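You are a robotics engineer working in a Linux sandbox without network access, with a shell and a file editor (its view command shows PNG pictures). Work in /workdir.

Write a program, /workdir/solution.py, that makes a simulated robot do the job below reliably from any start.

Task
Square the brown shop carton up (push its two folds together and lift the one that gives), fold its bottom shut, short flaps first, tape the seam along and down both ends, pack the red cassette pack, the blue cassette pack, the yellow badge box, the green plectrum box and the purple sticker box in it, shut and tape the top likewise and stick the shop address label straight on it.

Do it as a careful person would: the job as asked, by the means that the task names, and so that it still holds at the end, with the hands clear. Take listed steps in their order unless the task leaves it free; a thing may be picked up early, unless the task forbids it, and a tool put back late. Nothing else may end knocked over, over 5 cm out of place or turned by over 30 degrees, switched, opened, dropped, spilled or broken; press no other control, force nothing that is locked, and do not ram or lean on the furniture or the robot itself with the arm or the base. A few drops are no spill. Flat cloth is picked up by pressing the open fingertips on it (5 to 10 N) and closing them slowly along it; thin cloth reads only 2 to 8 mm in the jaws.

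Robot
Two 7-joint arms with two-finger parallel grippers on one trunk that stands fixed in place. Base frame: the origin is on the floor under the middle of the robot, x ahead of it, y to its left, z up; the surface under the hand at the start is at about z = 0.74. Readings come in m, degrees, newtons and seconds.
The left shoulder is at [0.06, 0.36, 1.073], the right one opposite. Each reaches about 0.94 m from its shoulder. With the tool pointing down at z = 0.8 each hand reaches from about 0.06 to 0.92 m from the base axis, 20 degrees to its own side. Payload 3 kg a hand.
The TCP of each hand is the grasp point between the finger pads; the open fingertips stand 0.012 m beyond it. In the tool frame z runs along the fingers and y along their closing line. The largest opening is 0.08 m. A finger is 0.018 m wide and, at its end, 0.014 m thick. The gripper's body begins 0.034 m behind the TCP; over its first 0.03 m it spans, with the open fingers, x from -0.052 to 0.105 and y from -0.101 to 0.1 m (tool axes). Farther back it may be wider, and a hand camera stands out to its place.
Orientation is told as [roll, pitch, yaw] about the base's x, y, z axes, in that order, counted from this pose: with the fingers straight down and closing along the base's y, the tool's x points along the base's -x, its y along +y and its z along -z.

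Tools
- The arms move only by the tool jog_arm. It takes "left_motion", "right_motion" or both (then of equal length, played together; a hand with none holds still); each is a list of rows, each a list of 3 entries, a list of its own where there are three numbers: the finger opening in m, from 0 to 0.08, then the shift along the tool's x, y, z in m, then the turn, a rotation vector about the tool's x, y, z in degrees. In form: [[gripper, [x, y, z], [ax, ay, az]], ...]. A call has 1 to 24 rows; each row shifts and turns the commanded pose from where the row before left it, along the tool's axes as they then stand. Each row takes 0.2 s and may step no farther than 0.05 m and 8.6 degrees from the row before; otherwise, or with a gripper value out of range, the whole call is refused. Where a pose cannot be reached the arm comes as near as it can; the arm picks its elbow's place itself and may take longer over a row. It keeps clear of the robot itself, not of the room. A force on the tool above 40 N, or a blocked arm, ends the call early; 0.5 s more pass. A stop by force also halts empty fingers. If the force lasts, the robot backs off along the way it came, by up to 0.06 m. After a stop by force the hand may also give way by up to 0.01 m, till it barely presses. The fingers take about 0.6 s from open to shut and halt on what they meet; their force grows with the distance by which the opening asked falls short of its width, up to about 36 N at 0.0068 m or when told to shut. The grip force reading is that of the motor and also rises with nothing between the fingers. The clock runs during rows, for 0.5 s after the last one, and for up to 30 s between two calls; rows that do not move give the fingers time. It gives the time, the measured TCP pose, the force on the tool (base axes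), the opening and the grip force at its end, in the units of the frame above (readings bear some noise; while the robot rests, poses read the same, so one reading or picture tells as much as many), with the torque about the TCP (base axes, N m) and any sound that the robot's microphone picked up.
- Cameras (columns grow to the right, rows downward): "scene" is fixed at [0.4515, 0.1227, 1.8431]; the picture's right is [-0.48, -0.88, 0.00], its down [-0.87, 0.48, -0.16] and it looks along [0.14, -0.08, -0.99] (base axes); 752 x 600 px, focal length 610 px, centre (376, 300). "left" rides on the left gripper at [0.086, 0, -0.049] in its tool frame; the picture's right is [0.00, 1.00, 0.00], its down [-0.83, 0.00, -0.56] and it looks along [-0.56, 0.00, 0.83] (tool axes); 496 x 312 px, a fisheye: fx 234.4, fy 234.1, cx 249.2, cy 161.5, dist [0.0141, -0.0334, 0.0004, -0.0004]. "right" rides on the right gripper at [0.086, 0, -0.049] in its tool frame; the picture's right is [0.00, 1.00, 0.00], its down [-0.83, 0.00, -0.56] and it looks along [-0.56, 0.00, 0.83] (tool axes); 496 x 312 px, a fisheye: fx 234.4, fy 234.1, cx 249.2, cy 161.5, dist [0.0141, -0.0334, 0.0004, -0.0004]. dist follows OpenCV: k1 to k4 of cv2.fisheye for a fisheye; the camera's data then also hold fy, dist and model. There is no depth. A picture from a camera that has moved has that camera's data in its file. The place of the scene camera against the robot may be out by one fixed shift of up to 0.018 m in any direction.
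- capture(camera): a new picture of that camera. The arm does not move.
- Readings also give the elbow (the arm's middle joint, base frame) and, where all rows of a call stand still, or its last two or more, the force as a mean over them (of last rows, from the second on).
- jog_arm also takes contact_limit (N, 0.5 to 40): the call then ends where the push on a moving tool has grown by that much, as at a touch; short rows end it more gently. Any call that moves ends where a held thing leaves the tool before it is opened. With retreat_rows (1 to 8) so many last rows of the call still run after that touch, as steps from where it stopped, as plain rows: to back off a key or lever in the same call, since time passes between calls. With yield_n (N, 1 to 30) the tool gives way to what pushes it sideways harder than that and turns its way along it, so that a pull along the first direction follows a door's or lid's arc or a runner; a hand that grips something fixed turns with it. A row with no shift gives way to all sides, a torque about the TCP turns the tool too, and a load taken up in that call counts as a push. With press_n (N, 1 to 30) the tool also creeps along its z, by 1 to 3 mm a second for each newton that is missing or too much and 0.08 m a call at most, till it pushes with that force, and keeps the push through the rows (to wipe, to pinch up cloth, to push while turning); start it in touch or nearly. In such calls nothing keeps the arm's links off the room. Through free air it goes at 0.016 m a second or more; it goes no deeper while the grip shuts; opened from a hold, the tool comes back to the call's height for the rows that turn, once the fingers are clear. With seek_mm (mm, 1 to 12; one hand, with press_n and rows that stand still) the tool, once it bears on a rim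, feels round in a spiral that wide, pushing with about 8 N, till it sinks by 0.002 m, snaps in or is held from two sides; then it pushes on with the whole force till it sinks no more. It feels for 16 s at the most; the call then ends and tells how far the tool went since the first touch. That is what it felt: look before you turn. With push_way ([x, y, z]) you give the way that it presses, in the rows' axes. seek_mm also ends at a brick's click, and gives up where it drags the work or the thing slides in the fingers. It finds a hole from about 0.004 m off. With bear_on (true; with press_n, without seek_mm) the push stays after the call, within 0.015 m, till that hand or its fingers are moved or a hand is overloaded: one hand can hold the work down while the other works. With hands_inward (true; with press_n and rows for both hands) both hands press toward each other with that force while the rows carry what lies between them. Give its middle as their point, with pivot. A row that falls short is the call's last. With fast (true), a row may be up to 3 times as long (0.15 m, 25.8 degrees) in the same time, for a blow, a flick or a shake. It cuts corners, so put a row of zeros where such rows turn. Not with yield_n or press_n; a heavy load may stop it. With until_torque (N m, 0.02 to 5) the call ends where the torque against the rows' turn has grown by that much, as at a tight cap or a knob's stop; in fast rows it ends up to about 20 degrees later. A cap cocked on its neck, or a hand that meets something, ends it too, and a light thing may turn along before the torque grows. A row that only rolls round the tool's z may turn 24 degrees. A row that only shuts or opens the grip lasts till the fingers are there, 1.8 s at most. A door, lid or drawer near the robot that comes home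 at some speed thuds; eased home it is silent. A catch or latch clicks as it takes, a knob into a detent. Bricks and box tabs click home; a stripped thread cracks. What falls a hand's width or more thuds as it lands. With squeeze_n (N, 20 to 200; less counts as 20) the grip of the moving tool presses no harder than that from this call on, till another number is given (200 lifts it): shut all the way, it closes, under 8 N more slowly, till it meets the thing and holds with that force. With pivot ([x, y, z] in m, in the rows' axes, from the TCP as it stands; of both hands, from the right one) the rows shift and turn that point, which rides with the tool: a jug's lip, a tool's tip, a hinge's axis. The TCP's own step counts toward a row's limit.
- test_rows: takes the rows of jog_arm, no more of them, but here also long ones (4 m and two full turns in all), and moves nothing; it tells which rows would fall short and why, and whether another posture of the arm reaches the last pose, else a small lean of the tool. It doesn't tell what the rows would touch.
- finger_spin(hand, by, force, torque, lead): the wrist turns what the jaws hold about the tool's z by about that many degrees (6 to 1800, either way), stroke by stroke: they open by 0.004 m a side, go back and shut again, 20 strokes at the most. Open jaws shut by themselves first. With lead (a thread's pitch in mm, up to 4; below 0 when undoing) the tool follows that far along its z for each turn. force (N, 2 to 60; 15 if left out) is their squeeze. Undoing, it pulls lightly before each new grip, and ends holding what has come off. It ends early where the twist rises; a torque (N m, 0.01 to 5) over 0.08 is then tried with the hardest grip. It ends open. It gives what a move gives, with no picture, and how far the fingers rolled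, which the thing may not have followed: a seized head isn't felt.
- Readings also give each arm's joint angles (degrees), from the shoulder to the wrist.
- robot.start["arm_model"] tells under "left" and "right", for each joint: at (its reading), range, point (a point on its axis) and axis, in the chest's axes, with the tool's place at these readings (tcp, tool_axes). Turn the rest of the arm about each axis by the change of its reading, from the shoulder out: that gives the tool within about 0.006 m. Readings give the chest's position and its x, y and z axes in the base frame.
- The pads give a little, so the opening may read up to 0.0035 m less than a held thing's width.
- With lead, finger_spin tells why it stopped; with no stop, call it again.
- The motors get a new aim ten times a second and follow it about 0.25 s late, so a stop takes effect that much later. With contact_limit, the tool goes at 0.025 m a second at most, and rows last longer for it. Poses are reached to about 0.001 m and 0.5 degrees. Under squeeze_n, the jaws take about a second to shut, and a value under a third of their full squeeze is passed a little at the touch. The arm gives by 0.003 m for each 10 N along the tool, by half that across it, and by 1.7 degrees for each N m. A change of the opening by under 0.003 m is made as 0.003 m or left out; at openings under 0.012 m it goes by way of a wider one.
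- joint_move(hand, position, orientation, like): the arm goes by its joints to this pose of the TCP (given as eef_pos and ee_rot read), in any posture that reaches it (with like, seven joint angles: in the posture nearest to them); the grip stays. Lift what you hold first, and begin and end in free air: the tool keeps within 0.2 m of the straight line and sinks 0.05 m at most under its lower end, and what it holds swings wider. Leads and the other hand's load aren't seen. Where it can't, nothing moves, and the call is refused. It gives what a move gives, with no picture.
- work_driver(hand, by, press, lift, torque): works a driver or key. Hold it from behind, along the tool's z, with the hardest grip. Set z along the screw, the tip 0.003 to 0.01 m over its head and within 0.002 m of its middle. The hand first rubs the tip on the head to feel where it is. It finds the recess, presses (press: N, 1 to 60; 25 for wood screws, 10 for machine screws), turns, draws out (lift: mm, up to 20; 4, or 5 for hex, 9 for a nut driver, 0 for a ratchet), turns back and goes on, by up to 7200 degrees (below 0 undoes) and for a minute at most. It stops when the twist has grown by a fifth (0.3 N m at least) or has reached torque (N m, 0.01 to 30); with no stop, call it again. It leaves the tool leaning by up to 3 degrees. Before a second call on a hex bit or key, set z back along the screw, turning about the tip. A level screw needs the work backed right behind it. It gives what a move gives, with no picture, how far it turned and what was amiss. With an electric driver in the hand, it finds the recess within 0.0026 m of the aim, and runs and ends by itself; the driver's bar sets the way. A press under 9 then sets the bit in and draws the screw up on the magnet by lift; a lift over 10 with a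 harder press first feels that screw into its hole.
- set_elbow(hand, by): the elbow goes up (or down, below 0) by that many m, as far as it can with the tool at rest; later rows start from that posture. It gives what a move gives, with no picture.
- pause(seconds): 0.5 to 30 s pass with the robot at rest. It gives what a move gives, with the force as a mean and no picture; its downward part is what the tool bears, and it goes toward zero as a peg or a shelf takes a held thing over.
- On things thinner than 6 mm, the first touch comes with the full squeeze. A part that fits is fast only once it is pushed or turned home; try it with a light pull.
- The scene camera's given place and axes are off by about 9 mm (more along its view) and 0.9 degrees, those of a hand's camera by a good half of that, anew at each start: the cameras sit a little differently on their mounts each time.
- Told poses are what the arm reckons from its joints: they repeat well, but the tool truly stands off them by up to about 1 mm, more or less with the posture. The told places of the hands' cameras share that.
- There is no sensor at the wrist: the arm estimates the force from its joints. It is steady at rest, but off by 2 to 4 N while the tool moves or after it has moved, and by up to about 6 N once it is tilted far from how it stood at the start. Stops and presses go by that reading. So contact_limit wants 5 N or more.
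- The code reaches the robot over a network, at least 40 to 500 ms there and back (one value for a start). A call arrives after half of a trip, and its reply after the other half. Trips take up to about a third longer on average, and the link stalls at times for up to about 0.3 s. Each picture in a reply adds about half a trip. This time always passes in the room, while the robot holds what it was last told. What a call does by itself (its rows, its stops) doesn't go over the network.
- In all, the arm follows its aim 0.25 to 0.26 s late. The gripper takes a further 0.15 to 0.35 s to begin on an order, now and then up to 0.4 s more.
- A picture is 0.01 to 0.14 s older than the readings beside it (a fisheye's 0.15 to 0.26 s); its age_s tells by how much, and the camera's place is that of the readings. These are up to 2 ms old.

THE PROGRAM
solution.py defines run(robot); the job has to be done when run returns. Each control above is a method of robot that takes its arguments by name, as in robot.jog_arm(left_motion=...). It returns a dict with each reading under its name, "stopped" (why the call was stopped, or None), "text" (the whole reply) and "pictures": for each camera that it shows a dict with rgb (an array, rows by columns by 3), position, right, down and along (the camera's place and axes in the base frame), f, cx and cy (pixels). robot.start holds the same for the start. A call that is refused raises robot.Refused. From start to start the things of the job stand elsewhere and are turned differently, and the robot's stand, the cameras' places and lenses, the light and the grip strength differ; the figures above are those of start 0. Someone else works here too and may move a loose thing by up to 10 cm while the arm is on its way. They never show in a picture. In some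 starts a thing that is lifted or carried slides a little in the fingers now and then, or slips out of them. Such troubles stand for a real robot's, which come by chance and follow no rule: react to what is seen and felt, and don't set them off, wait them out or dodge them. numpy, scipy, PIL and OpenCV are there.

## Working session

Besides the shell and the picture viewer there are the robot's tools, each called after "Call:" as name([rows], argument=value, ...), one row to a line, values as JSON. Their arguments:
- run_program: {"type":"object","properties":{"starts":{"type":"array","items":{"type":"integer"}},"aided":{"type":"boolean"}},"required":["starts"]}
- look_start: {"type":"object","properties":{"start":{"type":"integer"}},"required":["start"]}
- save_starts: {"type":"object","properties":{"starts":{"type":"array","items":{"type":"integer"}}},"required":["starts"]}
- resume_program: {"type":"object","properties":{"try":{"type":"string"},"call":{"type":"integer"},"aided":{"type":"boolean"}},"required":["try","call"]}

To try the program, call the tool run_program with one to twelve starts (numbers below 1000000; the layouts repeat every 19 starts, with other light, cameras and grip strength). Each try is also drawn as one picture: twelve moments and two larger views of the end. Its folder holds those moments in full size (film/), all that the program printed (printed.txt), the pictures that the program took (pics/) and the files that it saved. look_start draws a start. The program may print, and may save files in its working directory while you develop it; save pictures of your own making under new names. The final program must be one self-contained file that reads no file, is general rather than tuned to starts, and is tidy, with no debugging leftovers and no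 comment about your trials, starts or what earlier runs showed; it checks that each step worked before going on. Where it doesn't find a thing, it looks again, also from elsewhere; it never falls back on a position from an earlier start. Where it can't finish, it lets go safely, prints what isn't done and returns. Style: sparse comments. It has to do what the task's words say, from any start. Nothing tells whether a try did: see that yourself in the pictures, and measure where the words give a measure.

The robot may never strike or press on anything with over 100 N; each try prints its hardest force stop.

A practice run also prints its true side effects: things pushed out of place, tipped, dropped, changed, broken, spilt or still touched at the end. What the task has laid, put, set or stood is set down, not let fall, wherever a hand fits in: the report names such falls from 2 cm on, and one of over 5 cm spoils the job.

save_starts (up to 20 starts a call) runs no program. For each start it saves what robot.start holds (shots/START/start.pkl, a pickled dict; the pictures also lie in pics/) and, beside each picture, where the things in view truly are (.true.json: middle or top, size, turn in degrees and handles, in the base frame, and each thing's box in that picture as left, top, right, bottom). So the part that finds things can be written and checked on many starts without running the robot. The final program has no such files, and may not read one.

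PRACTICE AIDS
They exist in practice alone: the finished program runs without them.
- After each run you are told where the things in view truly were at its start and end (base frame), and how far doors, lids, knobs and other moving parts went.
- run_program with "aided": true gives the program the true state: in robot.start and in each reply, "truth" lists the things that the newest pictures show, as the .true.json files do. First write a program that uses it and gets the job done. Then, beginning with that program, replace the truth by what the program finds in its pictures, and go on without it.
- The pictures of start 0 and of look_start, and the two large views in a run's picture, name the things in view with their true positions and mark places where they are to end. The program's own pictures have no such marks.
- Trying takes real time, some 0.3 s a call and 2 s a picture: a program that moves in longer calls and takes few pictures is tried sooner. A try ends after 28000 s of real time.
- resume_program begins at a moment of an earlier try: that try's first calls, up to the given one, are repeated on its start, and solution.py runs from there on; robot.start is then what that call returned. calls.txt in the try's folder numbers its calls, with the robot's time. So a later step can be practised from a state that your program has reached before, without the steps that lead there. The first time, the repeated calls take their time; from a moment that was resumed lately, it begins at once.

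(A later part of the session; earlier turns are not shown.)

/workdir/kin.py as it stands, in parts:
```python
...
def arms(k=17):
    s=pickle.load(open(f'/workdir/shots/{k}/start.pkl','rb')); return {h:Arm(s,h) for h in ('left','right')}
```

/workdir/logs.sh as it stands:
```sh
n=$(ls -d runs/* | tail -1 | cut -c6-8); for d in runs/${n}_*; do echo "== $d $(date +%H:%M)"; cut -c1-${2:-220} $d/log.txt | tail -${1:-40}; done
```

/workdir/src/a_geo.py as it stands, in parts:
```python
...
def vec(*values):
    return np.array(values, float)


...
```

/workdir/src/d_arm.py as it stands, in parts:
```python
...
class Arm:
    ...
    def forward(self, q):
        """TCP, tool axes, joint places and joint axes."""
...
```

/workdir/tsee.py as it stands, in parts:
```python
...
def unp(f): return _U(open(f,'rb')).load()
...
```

Call:
resume_program(try="106_start1", call=528, aided=true)

```text
start 1: the program ran to its end; ended at 1234 s after 73 calls; force stops 0; side effects: none; picture: runs/107_start1/film.png
truly, at the start (base frame, m): brown shop carton middle [0.45, -0.009, 0.742], turned -59.0 degrees; red cassette pack middle [0.579, 0.213, 0.775], turned -7.0 degrees; brown shop carton inside top [0.414, -0.031, 0.823], turned -59.0 degrees; blue cassette pack middle [0.419, 0.218, 0.775], turned 87.0 degrees; yellow badge box middle [0.735, -0.008, 0.757], turned -152.0 degrees; green plectrum box middle [0.434, 0.377, 0.753], turned 168.0 degrees; purple sticker box middle [0.787, -0.199, 0.755], turned -92.0 degrees; shop address label middle [0.738, 0.177, 0.815], turned -106.0 degrees; brown shop carton right wall middle [0.548, -0.172, 0.745], turned to 2.0 degrees (shut 90.0, open 0.0); brown shop carton back wall middle [0.533,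 -0.146, 0.751], turned to 178.0 degrees (shut 90.0, open 0.0); brown shop carton right bottom flap middle [0.475, -0.216, 0.745], turned to -0.0 degrees (shut 90.0, open 0.0); brown shop carton right top flap middle [0.621, -0.128, 0.745], turned to -0.0 degrees (shut 90.0, open 0.0); brown shop carton back bottom flap middle [0.456, -0.192, 0.751], turned to 0.0 degrees (shut 90.0, open 0.0); brown shop carton back top flap middle [0.609, -0.1, 0.751], turned to 0.0 degrees (shut 90.0, open 0.0); red tape gun middle [0.641, -0.46, 0.769], turned 3.0 degrees; brown shop carton front bottom flap middle [0.374, -0.055, 0.742], turned to 0.0 degrees (shut 90.0, open 0.0)
truly, at the end (base frame, m): brown shop carton middle [0.567, -0.047, 0.79], turned -90.0 degrees; red cassette pack middle [0.485, -0.126, 0.782], turned 3.0 degrees; shop address label middle [0.738, 0.177, 0.815], turned -106.0 degrees; brown shop carton right top flap middle [0.484, -0.121, 0.834], turned to 90.0 degrees (shut 90.0, open 0.0); brown shop carton right wall middle [0.485, -0.161, 0.79], turned to 88.0 degrees (shut 90.0, open 0.0); red tape gun middle [0.472, -0.471, 0.769], turned 37.0 degrees; brown shop carton front top flap middle [0.527, -0.047, 0.838], turned to 90.3 degrees (shut 90.0, open 0.0); brown shop carton back top flap middle [0.444, -0.052, 0.838], turned to 90.3 degrees (shut 90.0, open 0.0); brown shop carton left top flap middle [0.487, 0.022, 0.834], turned to 90.0 degrees (shut 90.0, open 0.0); brown shop carton left wall middle [0.486, 0.062, 0.79], turned to 88.0 degrees (shut 90.0, open 0.0); brown shop carton back wall middle [0.404, -0.052, 0.79], turned to 92.0 degrees (shut 90.0, open 0.0)
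truly, parts that move: brown shop carton right wall turns from 90 (shut) to 0 (open) degrees: 2 at the start, 2 to 88 on the way, 88 at the end; brown shop carton back wall turns from 90 (shut) to 0 (open) degrees: 178 at the start, 92 to 178 on the way, 92 at the end; brown shop carton right bottom flap turns from 90 (shut) to 0 (open) degrees: -0 at the start, -0 to 89.8 on the way, 89.7 at the end; brown shop carton right top flap turns from 90 (shut) to 0 (open) degrees: -0 at the start, -66.5 to 91.7 on the way, 90 at the end; brown shop carton back bottom flap turns from 90 (shut) to 0 (open) degrees: 0 at the start, 0 to 90.1 on the way, 90 at the end; brown shop carton back top flap turns from 90 (shut) to 0 (open) degrees: 0 at the start, -60.1 to 90.3 on the way, 90.3 at the end; brown shop carton front bottom flap turns from 90 (shut) to 0 (open) degrees: 0 at the start, 0 to 90.1 on the way, 90 at the end; brown shop carton front top flap turns from 90 (shut) to 0 (open) degrees: -57.9 at the start, -59.6 to 90.3 on the way, 90.3 at the end
```

```bash
cd /workdir; ./logs.sh 50 220; cat /tmp/dr.txt
```

```text
== runs/107_start1 17:32
[14] tape its top n528 t1071 cpu0
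  find_gun n532 red:0,-0,0
  take_gun n537 
   STOP 542 stopped (right hand): the held thing left the tool; the commanded pose is now the measured one
   .542 gap331 y0.47 R 492 -308 1125 F-1,1,5 q10,-38,-0,160,-108,28,-49 
  !! n542 Setback('stopped (right hand): the held thing left the tool; the commanded pose is now the measured one') seal:2169>tape:2149>travel:1008>travel:951>swing:964
  find_gun n550 red:0,0,1
  fit n558 m0.98 r0 0.486 -0.050 -90.5 w88 90 90 90 90 136 105 40 42 | err -1,-0,0,0.2 88 b 90 90 90? 90? t 88 88 41 41
  find_gun n561 red:-0,0,0
  take_gun n566 
  fit n573 m0.99 r0 0.486 -0.049 -90.5 w88 90 90 90 90 136 105 40 41 | err -1,-0,0,0.3 88 b 90 90? 90? 90? t 88 88 41 41
  pinch_seam n577 
  bear_on[5, 10] n580 0.0000 F[-0.2 -1.3  6.4] ['heard: rip', 'heard: rip, rip']
  bear_on[4.5, 8.5] n591 0.0000 F[-0.5  6.5  0.4] ['heard: rip, rip, rip, rip', 'heard: rip, rip, rip, rip', 'heard: rip']
  run_tape n598 ['heard: snap, rip', 'heard: snap']
   STOP 601 stopped (right hand): the held thing left the tool; the commanded pose is now the measured one
   .601 gap340 y0.48 R 505 -316 1140 F-2,-0,4 q15,-34,1,154,-81,44,-44 
  !! n601 Setback('stopped (right hand): the held thing left the tool; the commanded pose is now the measured one') seal:2169>tape:2155>return_gun:2029>travel:1008>travel:951>swing:964
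13 [  0.53  -0.06 -90.  ] s0.143 n307 122s !! [10] Setback('there is no free place on the table') <lambda>:16>pack:138>parking_spot:165 
11 [  0.53  -0.06 -90.  ] s0.143 n576 21s 
9 [  0.485  -0.06  -90.   ] s0.07 n604 31s 
7 [  0.44  -0.14 -90.  ] s0.07 n593 30s slackr5@travel>swing=3 slackr4@tape>run_tape=1
0 [  0.485  -0.04  -90.   ] s0.07 n585 20s 
18 [  0.53  -0.06 -90.  ] s0.143 n567 21s 
15 [  0.44  -0.12 -90.  ] s0.143 n578 30s slackr4@tape>run_tape=2
3 [  0.44  -0.06 -90.  ] s0.07 n522 22s 
```

```bash
cd /workdir; sed -n '1,20p;66,80p' runs/107_start1/calls.txt | tr '\n' ';' | cut -c1-900; echo; tail -3 runs/107_start1/calls.txt; cat runs/107_start1/printed.txt | tail -5; python3 - <<'E'
from tsee import *
S=unp('runs/106_start1/s14.pkl'); rig=S['job']['rig']; A=rig.arms['right']; c=S['job']['carton']; gun=S['job']['gun']
print({k:v for k,v in rig.reading.items() if 'grip' in k})
for q in (vec(10,-38,0,160,-108,28,-49),vec(15,-34,1,154,-81,44,-44)):
    p,R=A.forward(q)[:2]; print('gravity in tool',(-R[2]).round(2))
E
```

```text
1 1.7 s jog_arm;2 1.9 s capture;3 2.2 s capture;4 4.1 s jog_arm;5 4.3 s capture;6 4.6 s capture;7 8.3 s jog_arm;8 8.5 s capture;9 8.9 s capture;10 12.4 s pause;11 14.7 s joint_move;12 16.4 s joint_move;13 18.8 s jog_arm;14 20.6 s joint_move;15 22.3 s joint_move;16 22.5 s capture;17 24.4 s jog_arm;18 27.1 s jog_arm;19 27.4 s capture;20 30.2 s jog_arm;66 114.6 s capture;67 115.0 s capture;68 116.4 s pause;69 120.0 s joint_move;70 121.3 s joint_move;71 122.5 s pause;72 122.8 s capture;73 123.1 s capture;74 126.1 s jog_arm;75 127.8 s joint_move;76 130.1 s jog_arm;77 132.5 s joint_move;78 134.0 s jog_arm;79 135.8 s jog_arm;80 138.3 s jog_arm;

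599 1229.8 s joint_move
600 1231.8 s joint_move
601 1233.8 s joint_move
{'left_grip_force': 0.1, 'right_grip_force': 0.1}
gravity in tool [-0.92  0.17  0.34]
gravity in tool [-0.78  0.44  0.45]
```

View /workdir/runs/107_start1/film.png

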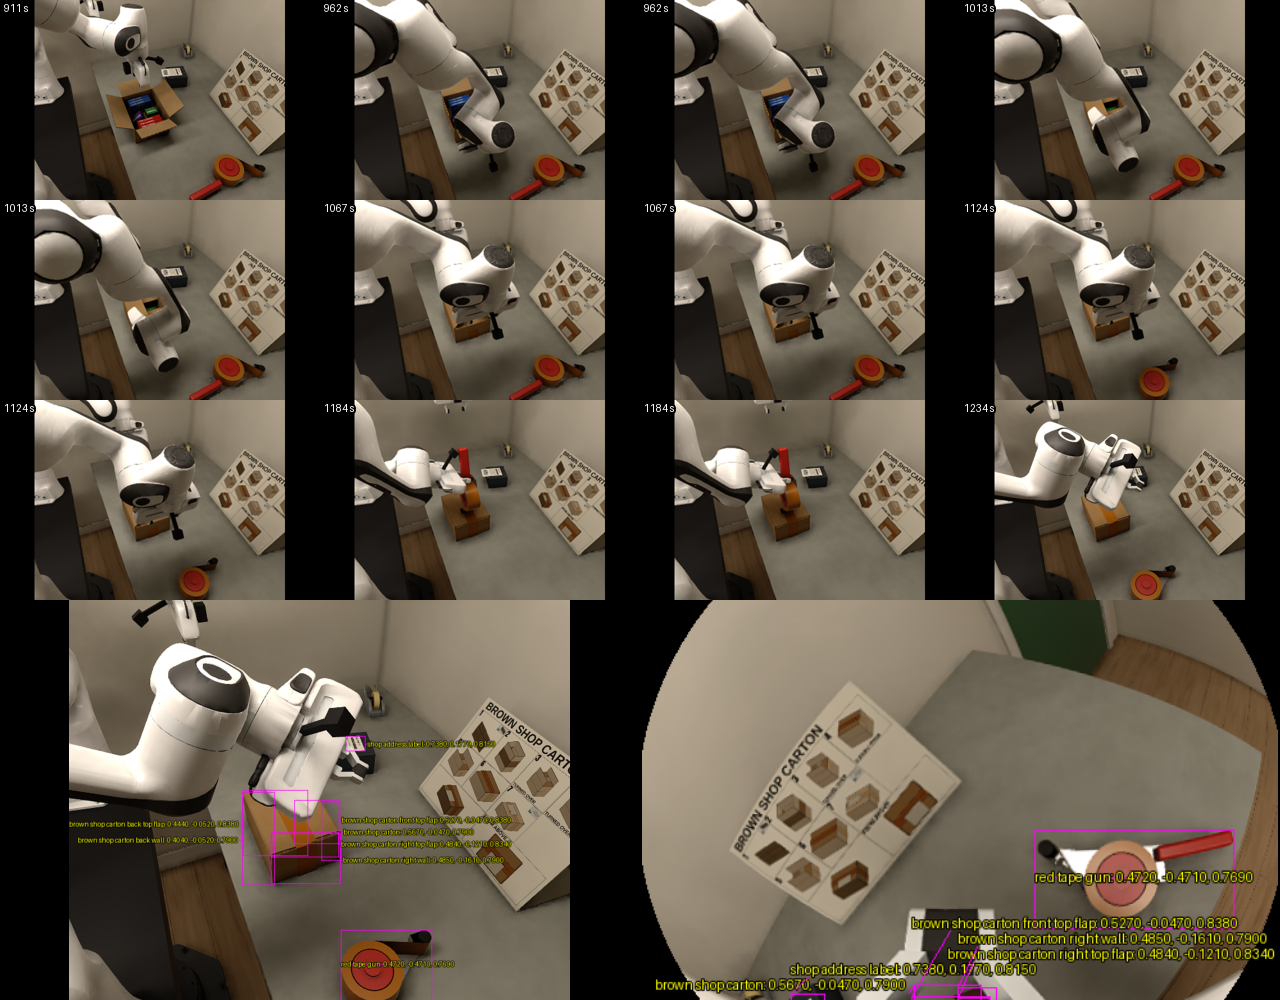

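```bash
cd /workdir; ls; wc -l src/*.py
```

```text
__pycache__
bot.py
build.py
cfg.py
cmap.py
dbg.py
dbg2.py
dbg3.py
dev.py
dpic.py
dr.sh
dry.py
ed.py
ex.py
fit2.py
fitself.py
kin.py
lab.py
last.sh
lay.py
layouts.pkl
layouts2.pkl
lib.py
logs.sh
mklay.py
mont.py
orth.py
pics
pmap.py
runs
selfS.pkl
selfcol.pkl
shots
solution.py
src
start0
states
t1.py
t2.py
teval.py
tsee.py
v
x_job.py
x_probe.py
x_survey.py
   167 src/a_geo.py
   116 src/b_things.py
   377 src/c_see.py
   301 src/d_arm.py
   171 src/e_world.py
   169 src/f_poses.py
   214 src/g_items.py
   279 src/h_carton.py
   161 src/i_flaps.py
   209 src/j_tape.py
   174 src/k_label.py
    57 src/l_job.py
  2395 total
```

```bash
cd /workdir; cat src/a_geo.py src/b_things.py
```

```text
"""Squares, shuts, tapes, packs and labels the shop carton with two arms and their hand cameras."""
import itertools
import re
from dataclasses import dataclass, field, replace

import cv2
import numpy as np
from scipy.spatial.transform import Rotation

X, Y, Z = np.eye(3)
HANDS = ("left", "right")
SIDE = {"left": -1, "right": 1}
OTHER = {"left": "right", "right": "left"}
TABLE = 0.74
DOWN = np.diag([-1.0, 1.0, -1.0])


class Setback(Exception):
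    """A step did not go as planned."""


class Refusal(Setback):
    """The robot would not make a move."""


# ---------------------------------------------------------------- geometry


def vec(*values):
    return np.array(values, float)


def norm(v):
    return float(np.linalg.norm(v))


def unit(v):
    return np.asarray(v, float) / norm(v)


def cos(deg):
    return np.cos(np.radians(deg))


def sin(deg):
    return np.sin(np.radians(deg))


def wrap(deg, period=360):
    return (deg + period / 2) % period - period / 2


def heading(deg):
    return vec(cos(deg), sin(deg), 0)


def bearing(v):
    return float(np.degrees(np.arctan2(v[1], v[0])))


def cross(a, b):
    return vec(a[1] * b[2] - a[2] * b[1], a[2] * b[0] - a[0] * b[2], a[0] * b[1] - a[1] * b[0])


def turn(axis, deg):
    x, y, z = unit(axis)
    k = np.array([[0, -z, y], [z, 0, -x], [-y, x, 0]])
    return np.eye(3) + sin(deg) * k + (1 - cos(deg)) * k @ k


def rotvec(R):
    return Rotation.from_matrix(R).as_rotvec(degrees=True)


def spun(v):
    return Rotation.from_rotvec(v, degrees=True).as_matrix()


def tool(roll, pitch, yaw):
    return Rotation.from_euler("xyz", [roll, pitch, yaw], degrees=True).as_matrix() @ DOWN


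def aim(fingers, camera):
    """Tool axes with z along `fingers` and the hand camera on the side of `camera`."""
    z = unit(fingers)
    y = unit(cross(z, camera))
    return np.column_stack([cross(y, z), y, z])


def at_height(p, z):
    return vec(p[0], p[1], z)


# Every shape is an array of boxes; a box is its centre and its three half axes.
CORNERS = np.array([(1, *s) for s in itertools.product((-1, 1), repeat=3)], float)
NOTHING = np.zeros((0, 4, 3))


def block(xs, ys, zs):
    spans = np.array([xs, ys, zs], float)
    return np.vstack([spans.mean(1), np.diag(np.abs(spans[:, 1] - spans[:, 0]) / 2)])[None]


def disc(x, y, radius, zs, n=8):
    long, wide = radius * cos(90 / n) ** 0.33, radius * sin(90 / n)
    bar = block((-long, long), (-wide, wide), zs)
    return np.concatenate([placed(bar, vec(x, y, 0), turn(Z, 180 * i / n)) for i in range(n)])


def placed(boxes, p, R):
    out = boxes @ R.T
    out[:, 0] += p
    return out


def corners(boxes):
    return (CORNERS @ boxes).reshape(-1, 3)


def grown(boxes, by):
    out = boxes.copy()
    out[:, 1:] *= 1 + by / np.linalg.norm(boxes[:, 1:], axis=2, keepdims=True)
    return out


def struck(origin, rays, boxes):
    """Which rays meet any of the boxes."""
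    inverse = (boxes[:, 1:] / (boxes[:, 1:] ** 2).sum(2, keepdims=True)).astype(np.float32)
    start = inverse @ (origin - boxes[:, 0]).astype(np.float32)[..., None]
    slow = 1 / (inverse @ rays.T.astype(np.float32) + 1e-9)
    middle, half = -start * slow, np.abs(slow)
    enter, leave = (middle - half).max(1), (middle + half).min(1)
    return ((enter < leave) & (leave > 0)).any(0)


def gap(a, b):
    """The room between two shapes, by separating axes; below 0 where they overlap."""
    if not len(a) or not len(b):
        return np.inf
    a, b = np.repeat(a, len(b), 0), np.tile(b, (len(a), 1, 1))
    mixed = np.cross(a[:, 1:, None], b[:, None, 1:]).reshape(-1, 9, 3)
    axes = np.concatenate([a[:, 1:], b[:, 1:], mixed], 1)
    axes = axes + 1e-12
    axes /= np.linalg.norm(axes, axis=2, keepdims=True)
    apart = np.abs(axes @ (a[:, 0] - b[:, 0])[..., None])[..., 0]
    spans = np.concatenate([a[:, 1:], b[:, 1:]], 1).transpose(0, 2, 1)
    return float((apart - np.abs(axes @ spans).sum(2)).max(1).min())


def hand_shape(p, R, opening):
    w = opening / 2
    parts = [
        block((-0.02, 0.02), (-0.103, 0.103), (-0.11, -0.034)),
        block((-0.052, -0.02), (-0.016, 0.016), (-0.08, -0.045)),
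        block((0.02, 0.105), (-0.017, 0.017), (-0.09, -0.053)),
        block((-0.044, 0.044), (-0.044, 0.044), (-0.22, -0.11)),
    ]
    for s in (-1, 1):
        parts.append(block((-0.009, 0.009), (s * w, s * (w + 0.0145)), (-0.008, 0.012)))
        parts.append(block((-0.011, 0.011), (s * w, s * (w + 0.026)), (-0.034, -0.008)))
    return placed(np.concatenate(parts), p, R)


def limb(a, b, radius, across):
    axes = aim(b - a, across)
    half = norm(b - a) / 2
    return placed(block((-radius, radius), (-radius, radius), (-half, half)), (a + b) / 2, axes)
from a_geo import *
# ---------------------------------------------------------------- the things of the job

ITEMS = {
    "red": ("red cassette pack", (0.109, 0.051, 0.070)),
    "blue": ("blue cassette pack", (0.109, 0.051, 0.070)),
    "yellow": ("yellow badge box", (0.070, 0.046, 0.034)),
    "green": ("green plectrum box", (0.056, 0.040, 0.026)),
    "purple": ("purple sticker box", (0.060, 0.044, 0.030)),
}
CARD = 0.003
FLAP = 0.081
UPRIGHT, LYING, UPTURNED = 0, 1, 2
# The tape gun lies on its side: x runs from the handle to the roller, the origin is under the roll.
GUN_RED = np.concatenate([block((-0.1895, -0.058), (-0.037, -0.015), (0.012, 0.046)),
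                          disc(0, 0, 0.0355, (0.0527, 0.0547))])
GUN_BODY = np.concatenate([block((-0.19, -0.056), (-0.039, -0.013), (0, 0.047)),
                           block((-0.056, 0.056), (-0.056, 0.056), (0, 0.058)),
                           block((0.044, 0.118), (-0.072, -0.024), (0, 0.058))])
GUN_GRIP = vec(-0.07, -0.026, 0.029)
GUN_ROLLER = vec(0.1055, -0.0595, 0.026)
# The label sticks out of its feeder toward -x.
LABEL = block((-0.057, 0.057), (-0.038, 0.038), (0.0747, 0.0753))
FEEDER = block((-0.033, 0.085), (-0.06, 0.06), (0, 0.075))


@dataclass
class Thing:
    """A rigid thing on the table; its pose is x, y and yaw."""
    shape: np.ndarray
    pose: np.ndarray

    @property
    def foot(self):
        return at_height(self.pose, TABLE)

    @property
    def size(self):
        return 2 * np.diag(self.shape[0, 1:])

    def boxes(self, pose=None):
        pose = self.pose if pose is None else pose
        return placed(self.shape, at_height(pose, TABLE), turn(Z, pose[2]))


def brick(size):
    return block((-size[0] / 2, size[0] / 2), (-size[1] / 2, size[1] / 2), (0, size[2]))


@dataclass
class Carton:
    """Its pose is x, y, yaw, the angle of its corners, and how far each flap is folded in.

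    Flaps count left, right, back, front, first at the bottom and then at the top; `roll` counts
    quarter turns away from upright.
    """
    pose: np.ndarray
    roll: int = LYING
    sealed: bool = False

    @property
    def u(self):
        return heading(self.pose[2])

    @property
    def v(self):
        return heading(self.pose[2] + 90)

    @property
    def centre(self):
        return self.middle(self.pose)

    @property
    def flaps(self):
        """The angles of the flaps at the end that is up; writing to them changes the carton."""
        return self.pose[4:8] if self.roll == UPTURNED else self.pose[8:12]

    def moved(self, x, y, yaw):
        return replace(self, pose=np.r_[x, y, yaw, self.pose[3:]])

    def opened(self, angle, slide=0.0):
        """The lying carton with its corners at another angle; the wall on the table slides to the right."""
        shift = (slide + 0.08 * (cos(angle) - cos(self.pose[3]))) * self.u[:2]
        return replace(self, pose=np.r_[self.pose[:2] + shift, self.pose[2], angle, self.pose[4:]])

    def middle(self, pose):
        standing = 0.05 if self.sealed and self.roll == UPRIGHT else 0.128
        return at_height(pose, TABLE + (CARD + 0.08 * sin(pose[3]) if self.roll % 2 else standing))

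    def boxes(self, pose=None):
        pose = self.pose if pose is None else pose
        side = vec(cos(pose[3]), -sin(pose[3]), 0)
        ends = vec(-sin(pose[3]), -cos(pose[3]), 0)
        middles = np.array([-0.11 * X, 0.11 * X, 0.08 * side, -0.08 * side])
        along = np.array([0.08 * side, 0.08 * side, 0.11 * X, 0.11 * X])
        out = np.array([ends, -ends, -Y, Y])
        hinge = vec(0.044, 0.044, 0.048, 0.048)[:, None] * Z
        narrow = vec(0.962, 0.962, 0.973, 0.973)[:, None]
        half = CARD / 2
        parts = [np.stack([middles + half * out, along, hinge, half * out], 1)]
        for end, angles in ((-1, pose[4:8, None]), (1, pose[8:12, None])):
            rise = end * cos(angles) * Z - sin(angles) * out
            face = end * sin(angles) * Z + cos(angles) * out
            centres = middles + end * hinge + FLAP / 2 * rise + half * face
            parts.append(np.stack([centres, narrow * along, FLAP / 2 * rise, half * face], 1))
        axes = turn(Z, pose[2]) @ turn(X, -90 * self.roll)
        return placed(np.concatenate(parts), self.middle(pose), axes)


def flat_carton(x, y, yaw):
    return Carton(np.r_[x, y, yaw, 2.0, np.zeros(8)])


def open_carton(place):
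    """Upright on its taped bottom, with the top flaps spread."""
    return Carton(np.r_[place, 90, [90] * 4, -66, -66, -57, -57], UPRIGHT, True)
```

```bash
cd /workdir; cat src/d_arm.py
```

```text
from c_see import *
# ---------------------------------------------------------------- moving

# Joint angles that pick a posture: fingers down, fingers inward from the side, and holding the gun up.
POSTURES = {
    "down": {"left": (0, -5, 10, 130, 0, 50, 42), "right": (10, -5, 0, 130, 0, 50, 24)},
    "inward": {"left": (-10, -12, 22, 152, 95, 60, 46), "right": (10, -12, -22, 152, 70, 60, 46)},
    "gun": {"right": (20, -42, 3, 164, -146, 37, -34)},
}
LEAST_ELBOW_BEND = 41
SWIVELS = sorted(itertools.product((0, 25, -25, 50, -50), (0, 60, -60)), key=norm)
HOME = {"left": (vec(0.38, 0.32, 1.12), DOWN), "right": (vec(0.38, -0.42, 1.12), DOWN)}


class Arm:
    """Kinematics of one arm; angles in degrees."""

    def __init__(self, start, hand):
        self.hand, model = hand, start["arm_model"][hand]
        chest, origin = np.array(start["chest axes"]).T, np.array(start["chest position"])
        self.zero = np.array(model["at"])
        self.low, self.high = np.array(model["range"], float).T
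        self.low[3] = LEAST_ELBOW_BEND
        self.points = np.array(model["point"]) @ chest.T + origin
        self.axes = np.array([unit(a) for a in model["axis"]]) @ chest.T
        self.tcp, self.tool = chest @ model["tcp"] + origin, chest @ np.array(model["tool_axes"]).T

    def forward(self, q):
        """TCP, tool axes, joint places and joint axes."""
        M, shift, points, axes = np.eye(3), np.zeros(3), np.zeros((7, 3)), np.zeros((7, 3))
        for i, step in enumerate(spun(self.axes * (q - self.zero)[:, None])):
            points[i], axes[i] = M @ self.points[i] + shift, M @ self.axes[i]
            M = M @ step
            shift = points[i] - M @ self.points[i]
        return M @ self.tcp + shift, M @ self.tool, points, axes

    def toward(self, q, p, R):
        """The shortest joint step toward a pose, how far off it is, and the steps that leave the tool still."""
        tcp, axes, points, joints = self.forward(q)
        error = np.r_[p - tcp, 0.3 * np.radians(rotvec(R @ axes.T))]
        J = np.vstack([np.cross(joints, tcp - points).T, 0.3 * joints.T])
        inverse = J.T @ np.linalg.inv(J @ J.T + 1e-4 * np.eye(6))
        return np.degrees(inverse @ error), norm(error), np.eye(7) - inverse @ J

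    def solve(self, p, R, like, change=0):
        """Joint angles for a pose, near `like` and off the limits; None if it is out of reach."""
        q = np.array(POSTURES[like][self.hand] if isinstance(like, str) else like, float) + change
        if isinstance(like, str) and like == "down":
            q[6] = wrap(q[6] - SIDE[self.hand] * bearing(-R[:, 0]) + 45) - 45
        middle, half = (self.high + self.low) / 2, (self.high - self.low) / 2
        for i in range(36):
            step, error, idle = self.toward(q, p, R)
            if error < 5e-4 and i > 16:
                return q
            if i < 16:
                step -= idle @ (1000 * ((q - middle) / half) ** 7 / half)
            q = np.clip(q + step * min(1, 23 / (np.abs(step).max() + 1e-9)), self.low, self.high)
        return None

    def follow(self, poses, q, swing=np.inf):
        """The joint angles that straight moves through the poses lead to, as far as they are in reach
        and no joint has to swing by more than that in one small step."""
        path = [q]
        for p, R, *_ in poses:
            p0, R0 = self.forward(q)[:2]
            twist = rotvec(R0.T @ R)
            count = int(max(norm(p - p0) / 0.015, norm(twist) / 5)) + 1
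            for t in np.r_[np.arange(1, count + 1) / count, 1]:
                step, error, _ = self.toward(q, p0 + (p - p0) * t, R0 @ spun(twist * t))
                if np.abs(step).max() > swing:
                    return path
                q = q + step * min(1, 23 / (np.abs(step).max() + 1e-9))
            if error > 0.01:
                break
            path.append(q)
        return path

    def posture(self, poses, like, obstacles, beside=NOTHING):
        """The posture for the first pose from which the others are reached best, and how well, up to 1."""
        def ease(q):
            links = self.links(q)
            return min(1, self.slack(q) / 12, gap(links, obstacles) / 0.04, 2 ** (gap(links, beside) / 0.06 - 1.2))

        best = None, -np.inf
        for elbow, wrist in SWIVELS:
            q = self.solve(*poses[0][:2], like, vec(elbow, 0, -elbow, 0, wrist, 0, -wrist))
            if q is None and not elbow and not wrist:
                break
            path = self.follow(poses[1:], q, 13) if q is not None else []
            worst = min(map(ease, path)) if len(path) == len(poses) else -np.inf
            if worst > best[1] + 0.03:
                best = q, worst
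            if best[1] > 0.95:
                break
        return best

    def slack(self, q):
        return min(np.min(q - self.low), np.min(self.high - q))

    def links(self, q):
        p, R, points, axes = self.forward(q)
        elbow, wrist, plate = points[3], points[5], points[5] + 0.088 * axes[5]
        back = axes[4] * np.sign(axes[4] @ (elbow - wrist))
        return np.concatenate([
            limb(points[1], points[2], 0.055, axes[3]),
            limb(elbow - 0.11 * axes[3], elbow + 0.11 * axes[3], 0.055, back),
            limb(wrist + 0.38 * back, wrist - 0.045 * back, 0.048, axes[5]),
            limb(plate + 0.2 * back, plate - 0.04 * back, 0.04, axes[5]),
            limb(p - 0.2 * R[:, 2], p - 0.3 * R[:, 2], 0.045, axes[5]),
        ])

    def shape(self, q, opening, load=NOTHING):
        pose = self.forward(q)[:2]
        return np.concatenate([hand_shape(*pose, opening), self.links(q), placed(load, *pose)])


class Rig:
    """The robot, with what it was last told and what it last read."""

    def __init__(self, robot):
        self.robot = robot
        self.reading = robot.start
        self.arms = {h: Arm(robot.start, h) for h in HANDS}
        self.lenses = {h: Lens(robot.start["pictures"][h]) for h in HANDS}
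        self.told = {h: self.pose(h) for h in HANDS}
        self.opening = {h: 0.08 for h in HANDS}
        self.load = {h: NOTHING for h in HANDS}
        self.sounds = []
        self.wall = 0.55

    def pose(self, hand):
        return np.array(self.reading[hand + "_eef_pos"]), tool(*self.reading[hand + "_ee_rot"])

    def force(self, hand):
        return np.array(self.reading[hand + "_force"])

    def width(self, hand):
        return self.reading[hand + "_width"]

    def joints(self, hand):
        return np.array(self.reading[hand + "_joint angles"], float)

    def shape(self, hand):
        pose, links = self.pose(hand), self.arms[hand].links(self.joints(hand))
        return np.concatenate([hand_shape(*pose, self.width(hand)), links, placed(self.load[hand], *pose)])

    def sweep(self, hand, poses):
        """The room that an arm will take at these poses."""
        arm = self.arms[hand]
        return np.concatenate([arm.shape(q, self.width(hand), self.load[hand]) for q in arm.follow(poses, self.joints(hand))])

    def call(self, control, **arguments):
        try:
            reply = getattr(self.robot, control)(**arguments)
        except self.robot.Refused as refusal:
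            raise Refusal(f"{control} was refused: {refusal}") from refusal
        if "left_eef_pos" in reply:
            self.reading = {k: reply[k] for k in reply if k.startswith(HANDS)}
        self.sounds += [line for line in reply["text"].splitlines() if "heard" in line]
        return reply

    def heard(self, sound):
        return any(sound in line for line in self.sounds)

    def pause(self, seconds):
        self.call("pause", seconds=seconds)

    def picture(self, hand):
        """A picture and the shape of what of the robot may stand in it."""
        picture = self.call("capture", camera=hand)["pictures"][hand]
        own = hand_shape(*self.pose(hand), self.width(hand))[[0, 4, 5, 6, 7]]
        own = np.concatenate([own, placed(grown(self.load[hand], 0.004), *self.pose(hand))])
        return dict(picture), self.lenses[hand], grown(np.concatenate([own, self.shape(OTHER[hand])]), 0.003)

    def go(self, step=0.04, deg=8, dwell=0, left=None, right=None, **options):
        """Straight moves through waypoints (position, axes[, opening]), in rows of the given size.

        With a contact_limit it tells whether the tool touched something; any other stop is a setback.
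        """
        ways = {h: [w] if isinstance(w, tuple) else w for h, w in zip(HANDS, (left, right)) if w is not None}
        paths = {h: [(*self.told[h], self.opening[h])] for h in ways}
        for waypoints in zip(*ways.values()):
            legs = [(path, *path[-1], w) for path, w in zip(paths.values(), waypoints)]
            count = max(max(norm(w[0] - p) / step, norm(rotvec(R.T @ w[1])) / deg) for _, p, R, _, w in legs)
            count = max(1, int(np.ceil(count - 0.02)))
            for path, p, R, opening, w in legs:
                twist, opening = rotvec(R.T @ w[1]), w[2] if len(w) > 2 else opening
                path += [(p + (w[0] - p) * t, R @ spun(twist * t), opening) for t in np.arange(1, count + 1) / count]
        paths = {h: path + path[-1:] * dwell for h, path in paths.items()}
        if "left" in paths:
            self.mind_wall(paths["left"])
        done, total = 0, len(next(iter(paths.values()))) - 1
        while done < total:
            count = int(np.ceil((total - done) / np.ceil((total - done) / 24)))
            stopped = self.play({h: path[done + 1:done + 1 + count] for h, path in paths.items()}, options)
            short = [h for h in paths if self.astray(h)]
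            for h in paths if stopped else short:
                self.told[h] = self.pose(h)
            if stopped and "left the" in stopped and all(self.opening[h] for h in paths):
                count = int(re.search(r"\d+", stopped)[0])  # only a flap that slid between open jaws
            elif stopped and "contact_limit" in options and "left the" not in stopped:
                return True
            elif stopped or short:
                raise Setback(stopped or f"the {short[0]} hand fell short")
            done += count
        return False

    def play(self, rows, options):
        motions = {}
        for h, poses in rows.items():
            motions[h + "_motion"] = [[float(opening), (R0.T @ (p - p0)).tolist(), rotvec(R0.T @ R).tolist()]
                                      for (p0, R0, *_), (p, R, opening) in zip([self.told[h], *poses], poses)]
            self.told[h], self.opening[h] = poses[-1][:2], poses[-1][2]
        return self.call("jog_arm", **motions, **options)["stopped"]

    def mind_wall(self, poses):
        arm = self.arms["left"]
        reaches = [corners(arm.links(q))[:, 1].max() for q in arm.follow(poses[::2], self.joints("left"))]
        if max(reaches) > max(self.wall - 0.005, reaches[0] + 0.005):
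            raise Setback("the left arm would touch the wall")

    def astray(self, hand):
        (p, R), (aim_p, aim_R) = self.pose(hand), self.told[hand]
        return norm(p - aim_p) > 0.006 + 0.0007 * norm(self.force(hand)) or norm(rotvec(R.T @ aim_R)) > 8

    def move(self, hand, waypoints, **options):
        return self.go(**{hand: waypoints}, **options)

    def both(self, poses, **options):
        """Moves both hands through a list of {hand: waypoint}."""
        return self.go(**{h: [pose[h] for pose in poses] for h in HANDS}, **options)

    def shift(self, hand, by, **options):
        p, R = self.told[hand]
        return self.move(hand, (p + by, R), **options)

    def fingers(self, hand, opening, **options):
        self.move(hand, (*self.told[hand], opening), dwell=5, **options)

    def route(self, hand, goal, obstacles):
        """A way in joint space that keeps off the obstacles, as short legs."""
        arm, start = self.arms[hand], self.joints(hand)
        obstacles = np.concatenate([obstacles, self.shape(OTHER[hand])])

        def raised(q, by):
            p, R = arm.forward(q)[:2]
            return arm.solve(p + by * Z, R, q)

        def room(q):
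            return gap(arm.shape(q, self.opening[hand], self.load[hand]), obstacles)

        def detours():
            home = arm.solve(*HOME[hand], "down")
            for by, via in itertools.product((0, 0.08, 0.16), ([], [home])):
                yield [raised(start, by), *via, raised(goal, by)] if by else via
            ends = raised(start, 0.08), raised(goal, 0.08)
            for change in np.random.default_rng(0).normal(0, 30, (60, 7)):
                yield [ends[0], np.clip((start + goal) / 2 + change, arm.low + 10, arm.high - 10), ends[1]]

        wanted = min(0.04, room(start) - 0.005, room(goal) - 0.005)
        best, best_room = None, -np.inf
        for index, via in enumerate(detours()):
            stops = [q for q in (start, *via, goal) if q is not None]
            way = [a + (b - a) * t for a, b in zip(stops, stops[1:])
                   for t in np.linspace(0, 1, 4 * int(np.abs(b - a).max() / 50 + 1) + 1)[1:]]
            rooms = list(itertools.takewhile(lambda least: least > best_room, map(room, way)))
            if len(rooms) == len(way):
                best, best_room = way[3::4], min(rooms)
            if best_room > (wanted if index < 5 else min(wanted, 0.015)):
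                break
        if best_room < min(0, wanted):
            raise Setback(f"no free way for the {hand} arm")
        return best

    def travel(self, hand, pose, like, obstacles, then=(), beside=NOTHING):
        """Goes by the joints to a pose in free air, in a posture near `like` that suits the poses to follow."""
        arm = self.arms[hand]
        for margin in (0, 0.03, 0.06):
            other = grown(self.shape(OTHER[hand]), margin) if margin else NOTHING
            goal, ease = arm.posture([pose, *then], like, obstacles, np.concatenate([beside, other]))
            if ease < 0:
                raise Setback(f"out of the {hand} arm's reach")
            if len(pose) > 2 and pose[2] != self.opening[hand]:
                self.fingers(hand, pose[2])
            if np.abs(goal - self.joints(hand)).max() < 2:
                return self.move(hand, pose[:2])
            try:
                return self.swing(hand, self.route(hand, goal, np.concatenate([obstacles, other])), pose)
            except Refusal as refusal:
                reason = refusal
        raise reason

    def swing(self, hand, way, pose):
        arm = self.arms[hand]
        for q in way:
            p, R = pose[:2] if q is way[-1] else arm.forward(q)[:2]
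            angles = Rotation.from_matrix(R @ DOWN).as_euler("xyz", degrees=True)
            reply = self.call("joint_move", hand=hand, position=p.tolist(), orientation=angles.tolist(), like=q.tolist())
            self.told[hand] = self.pose(hand) if reply["stopped"] else (p, R)
            if reply["stopped"]:
                raise Setback(reply["stopped"])
```

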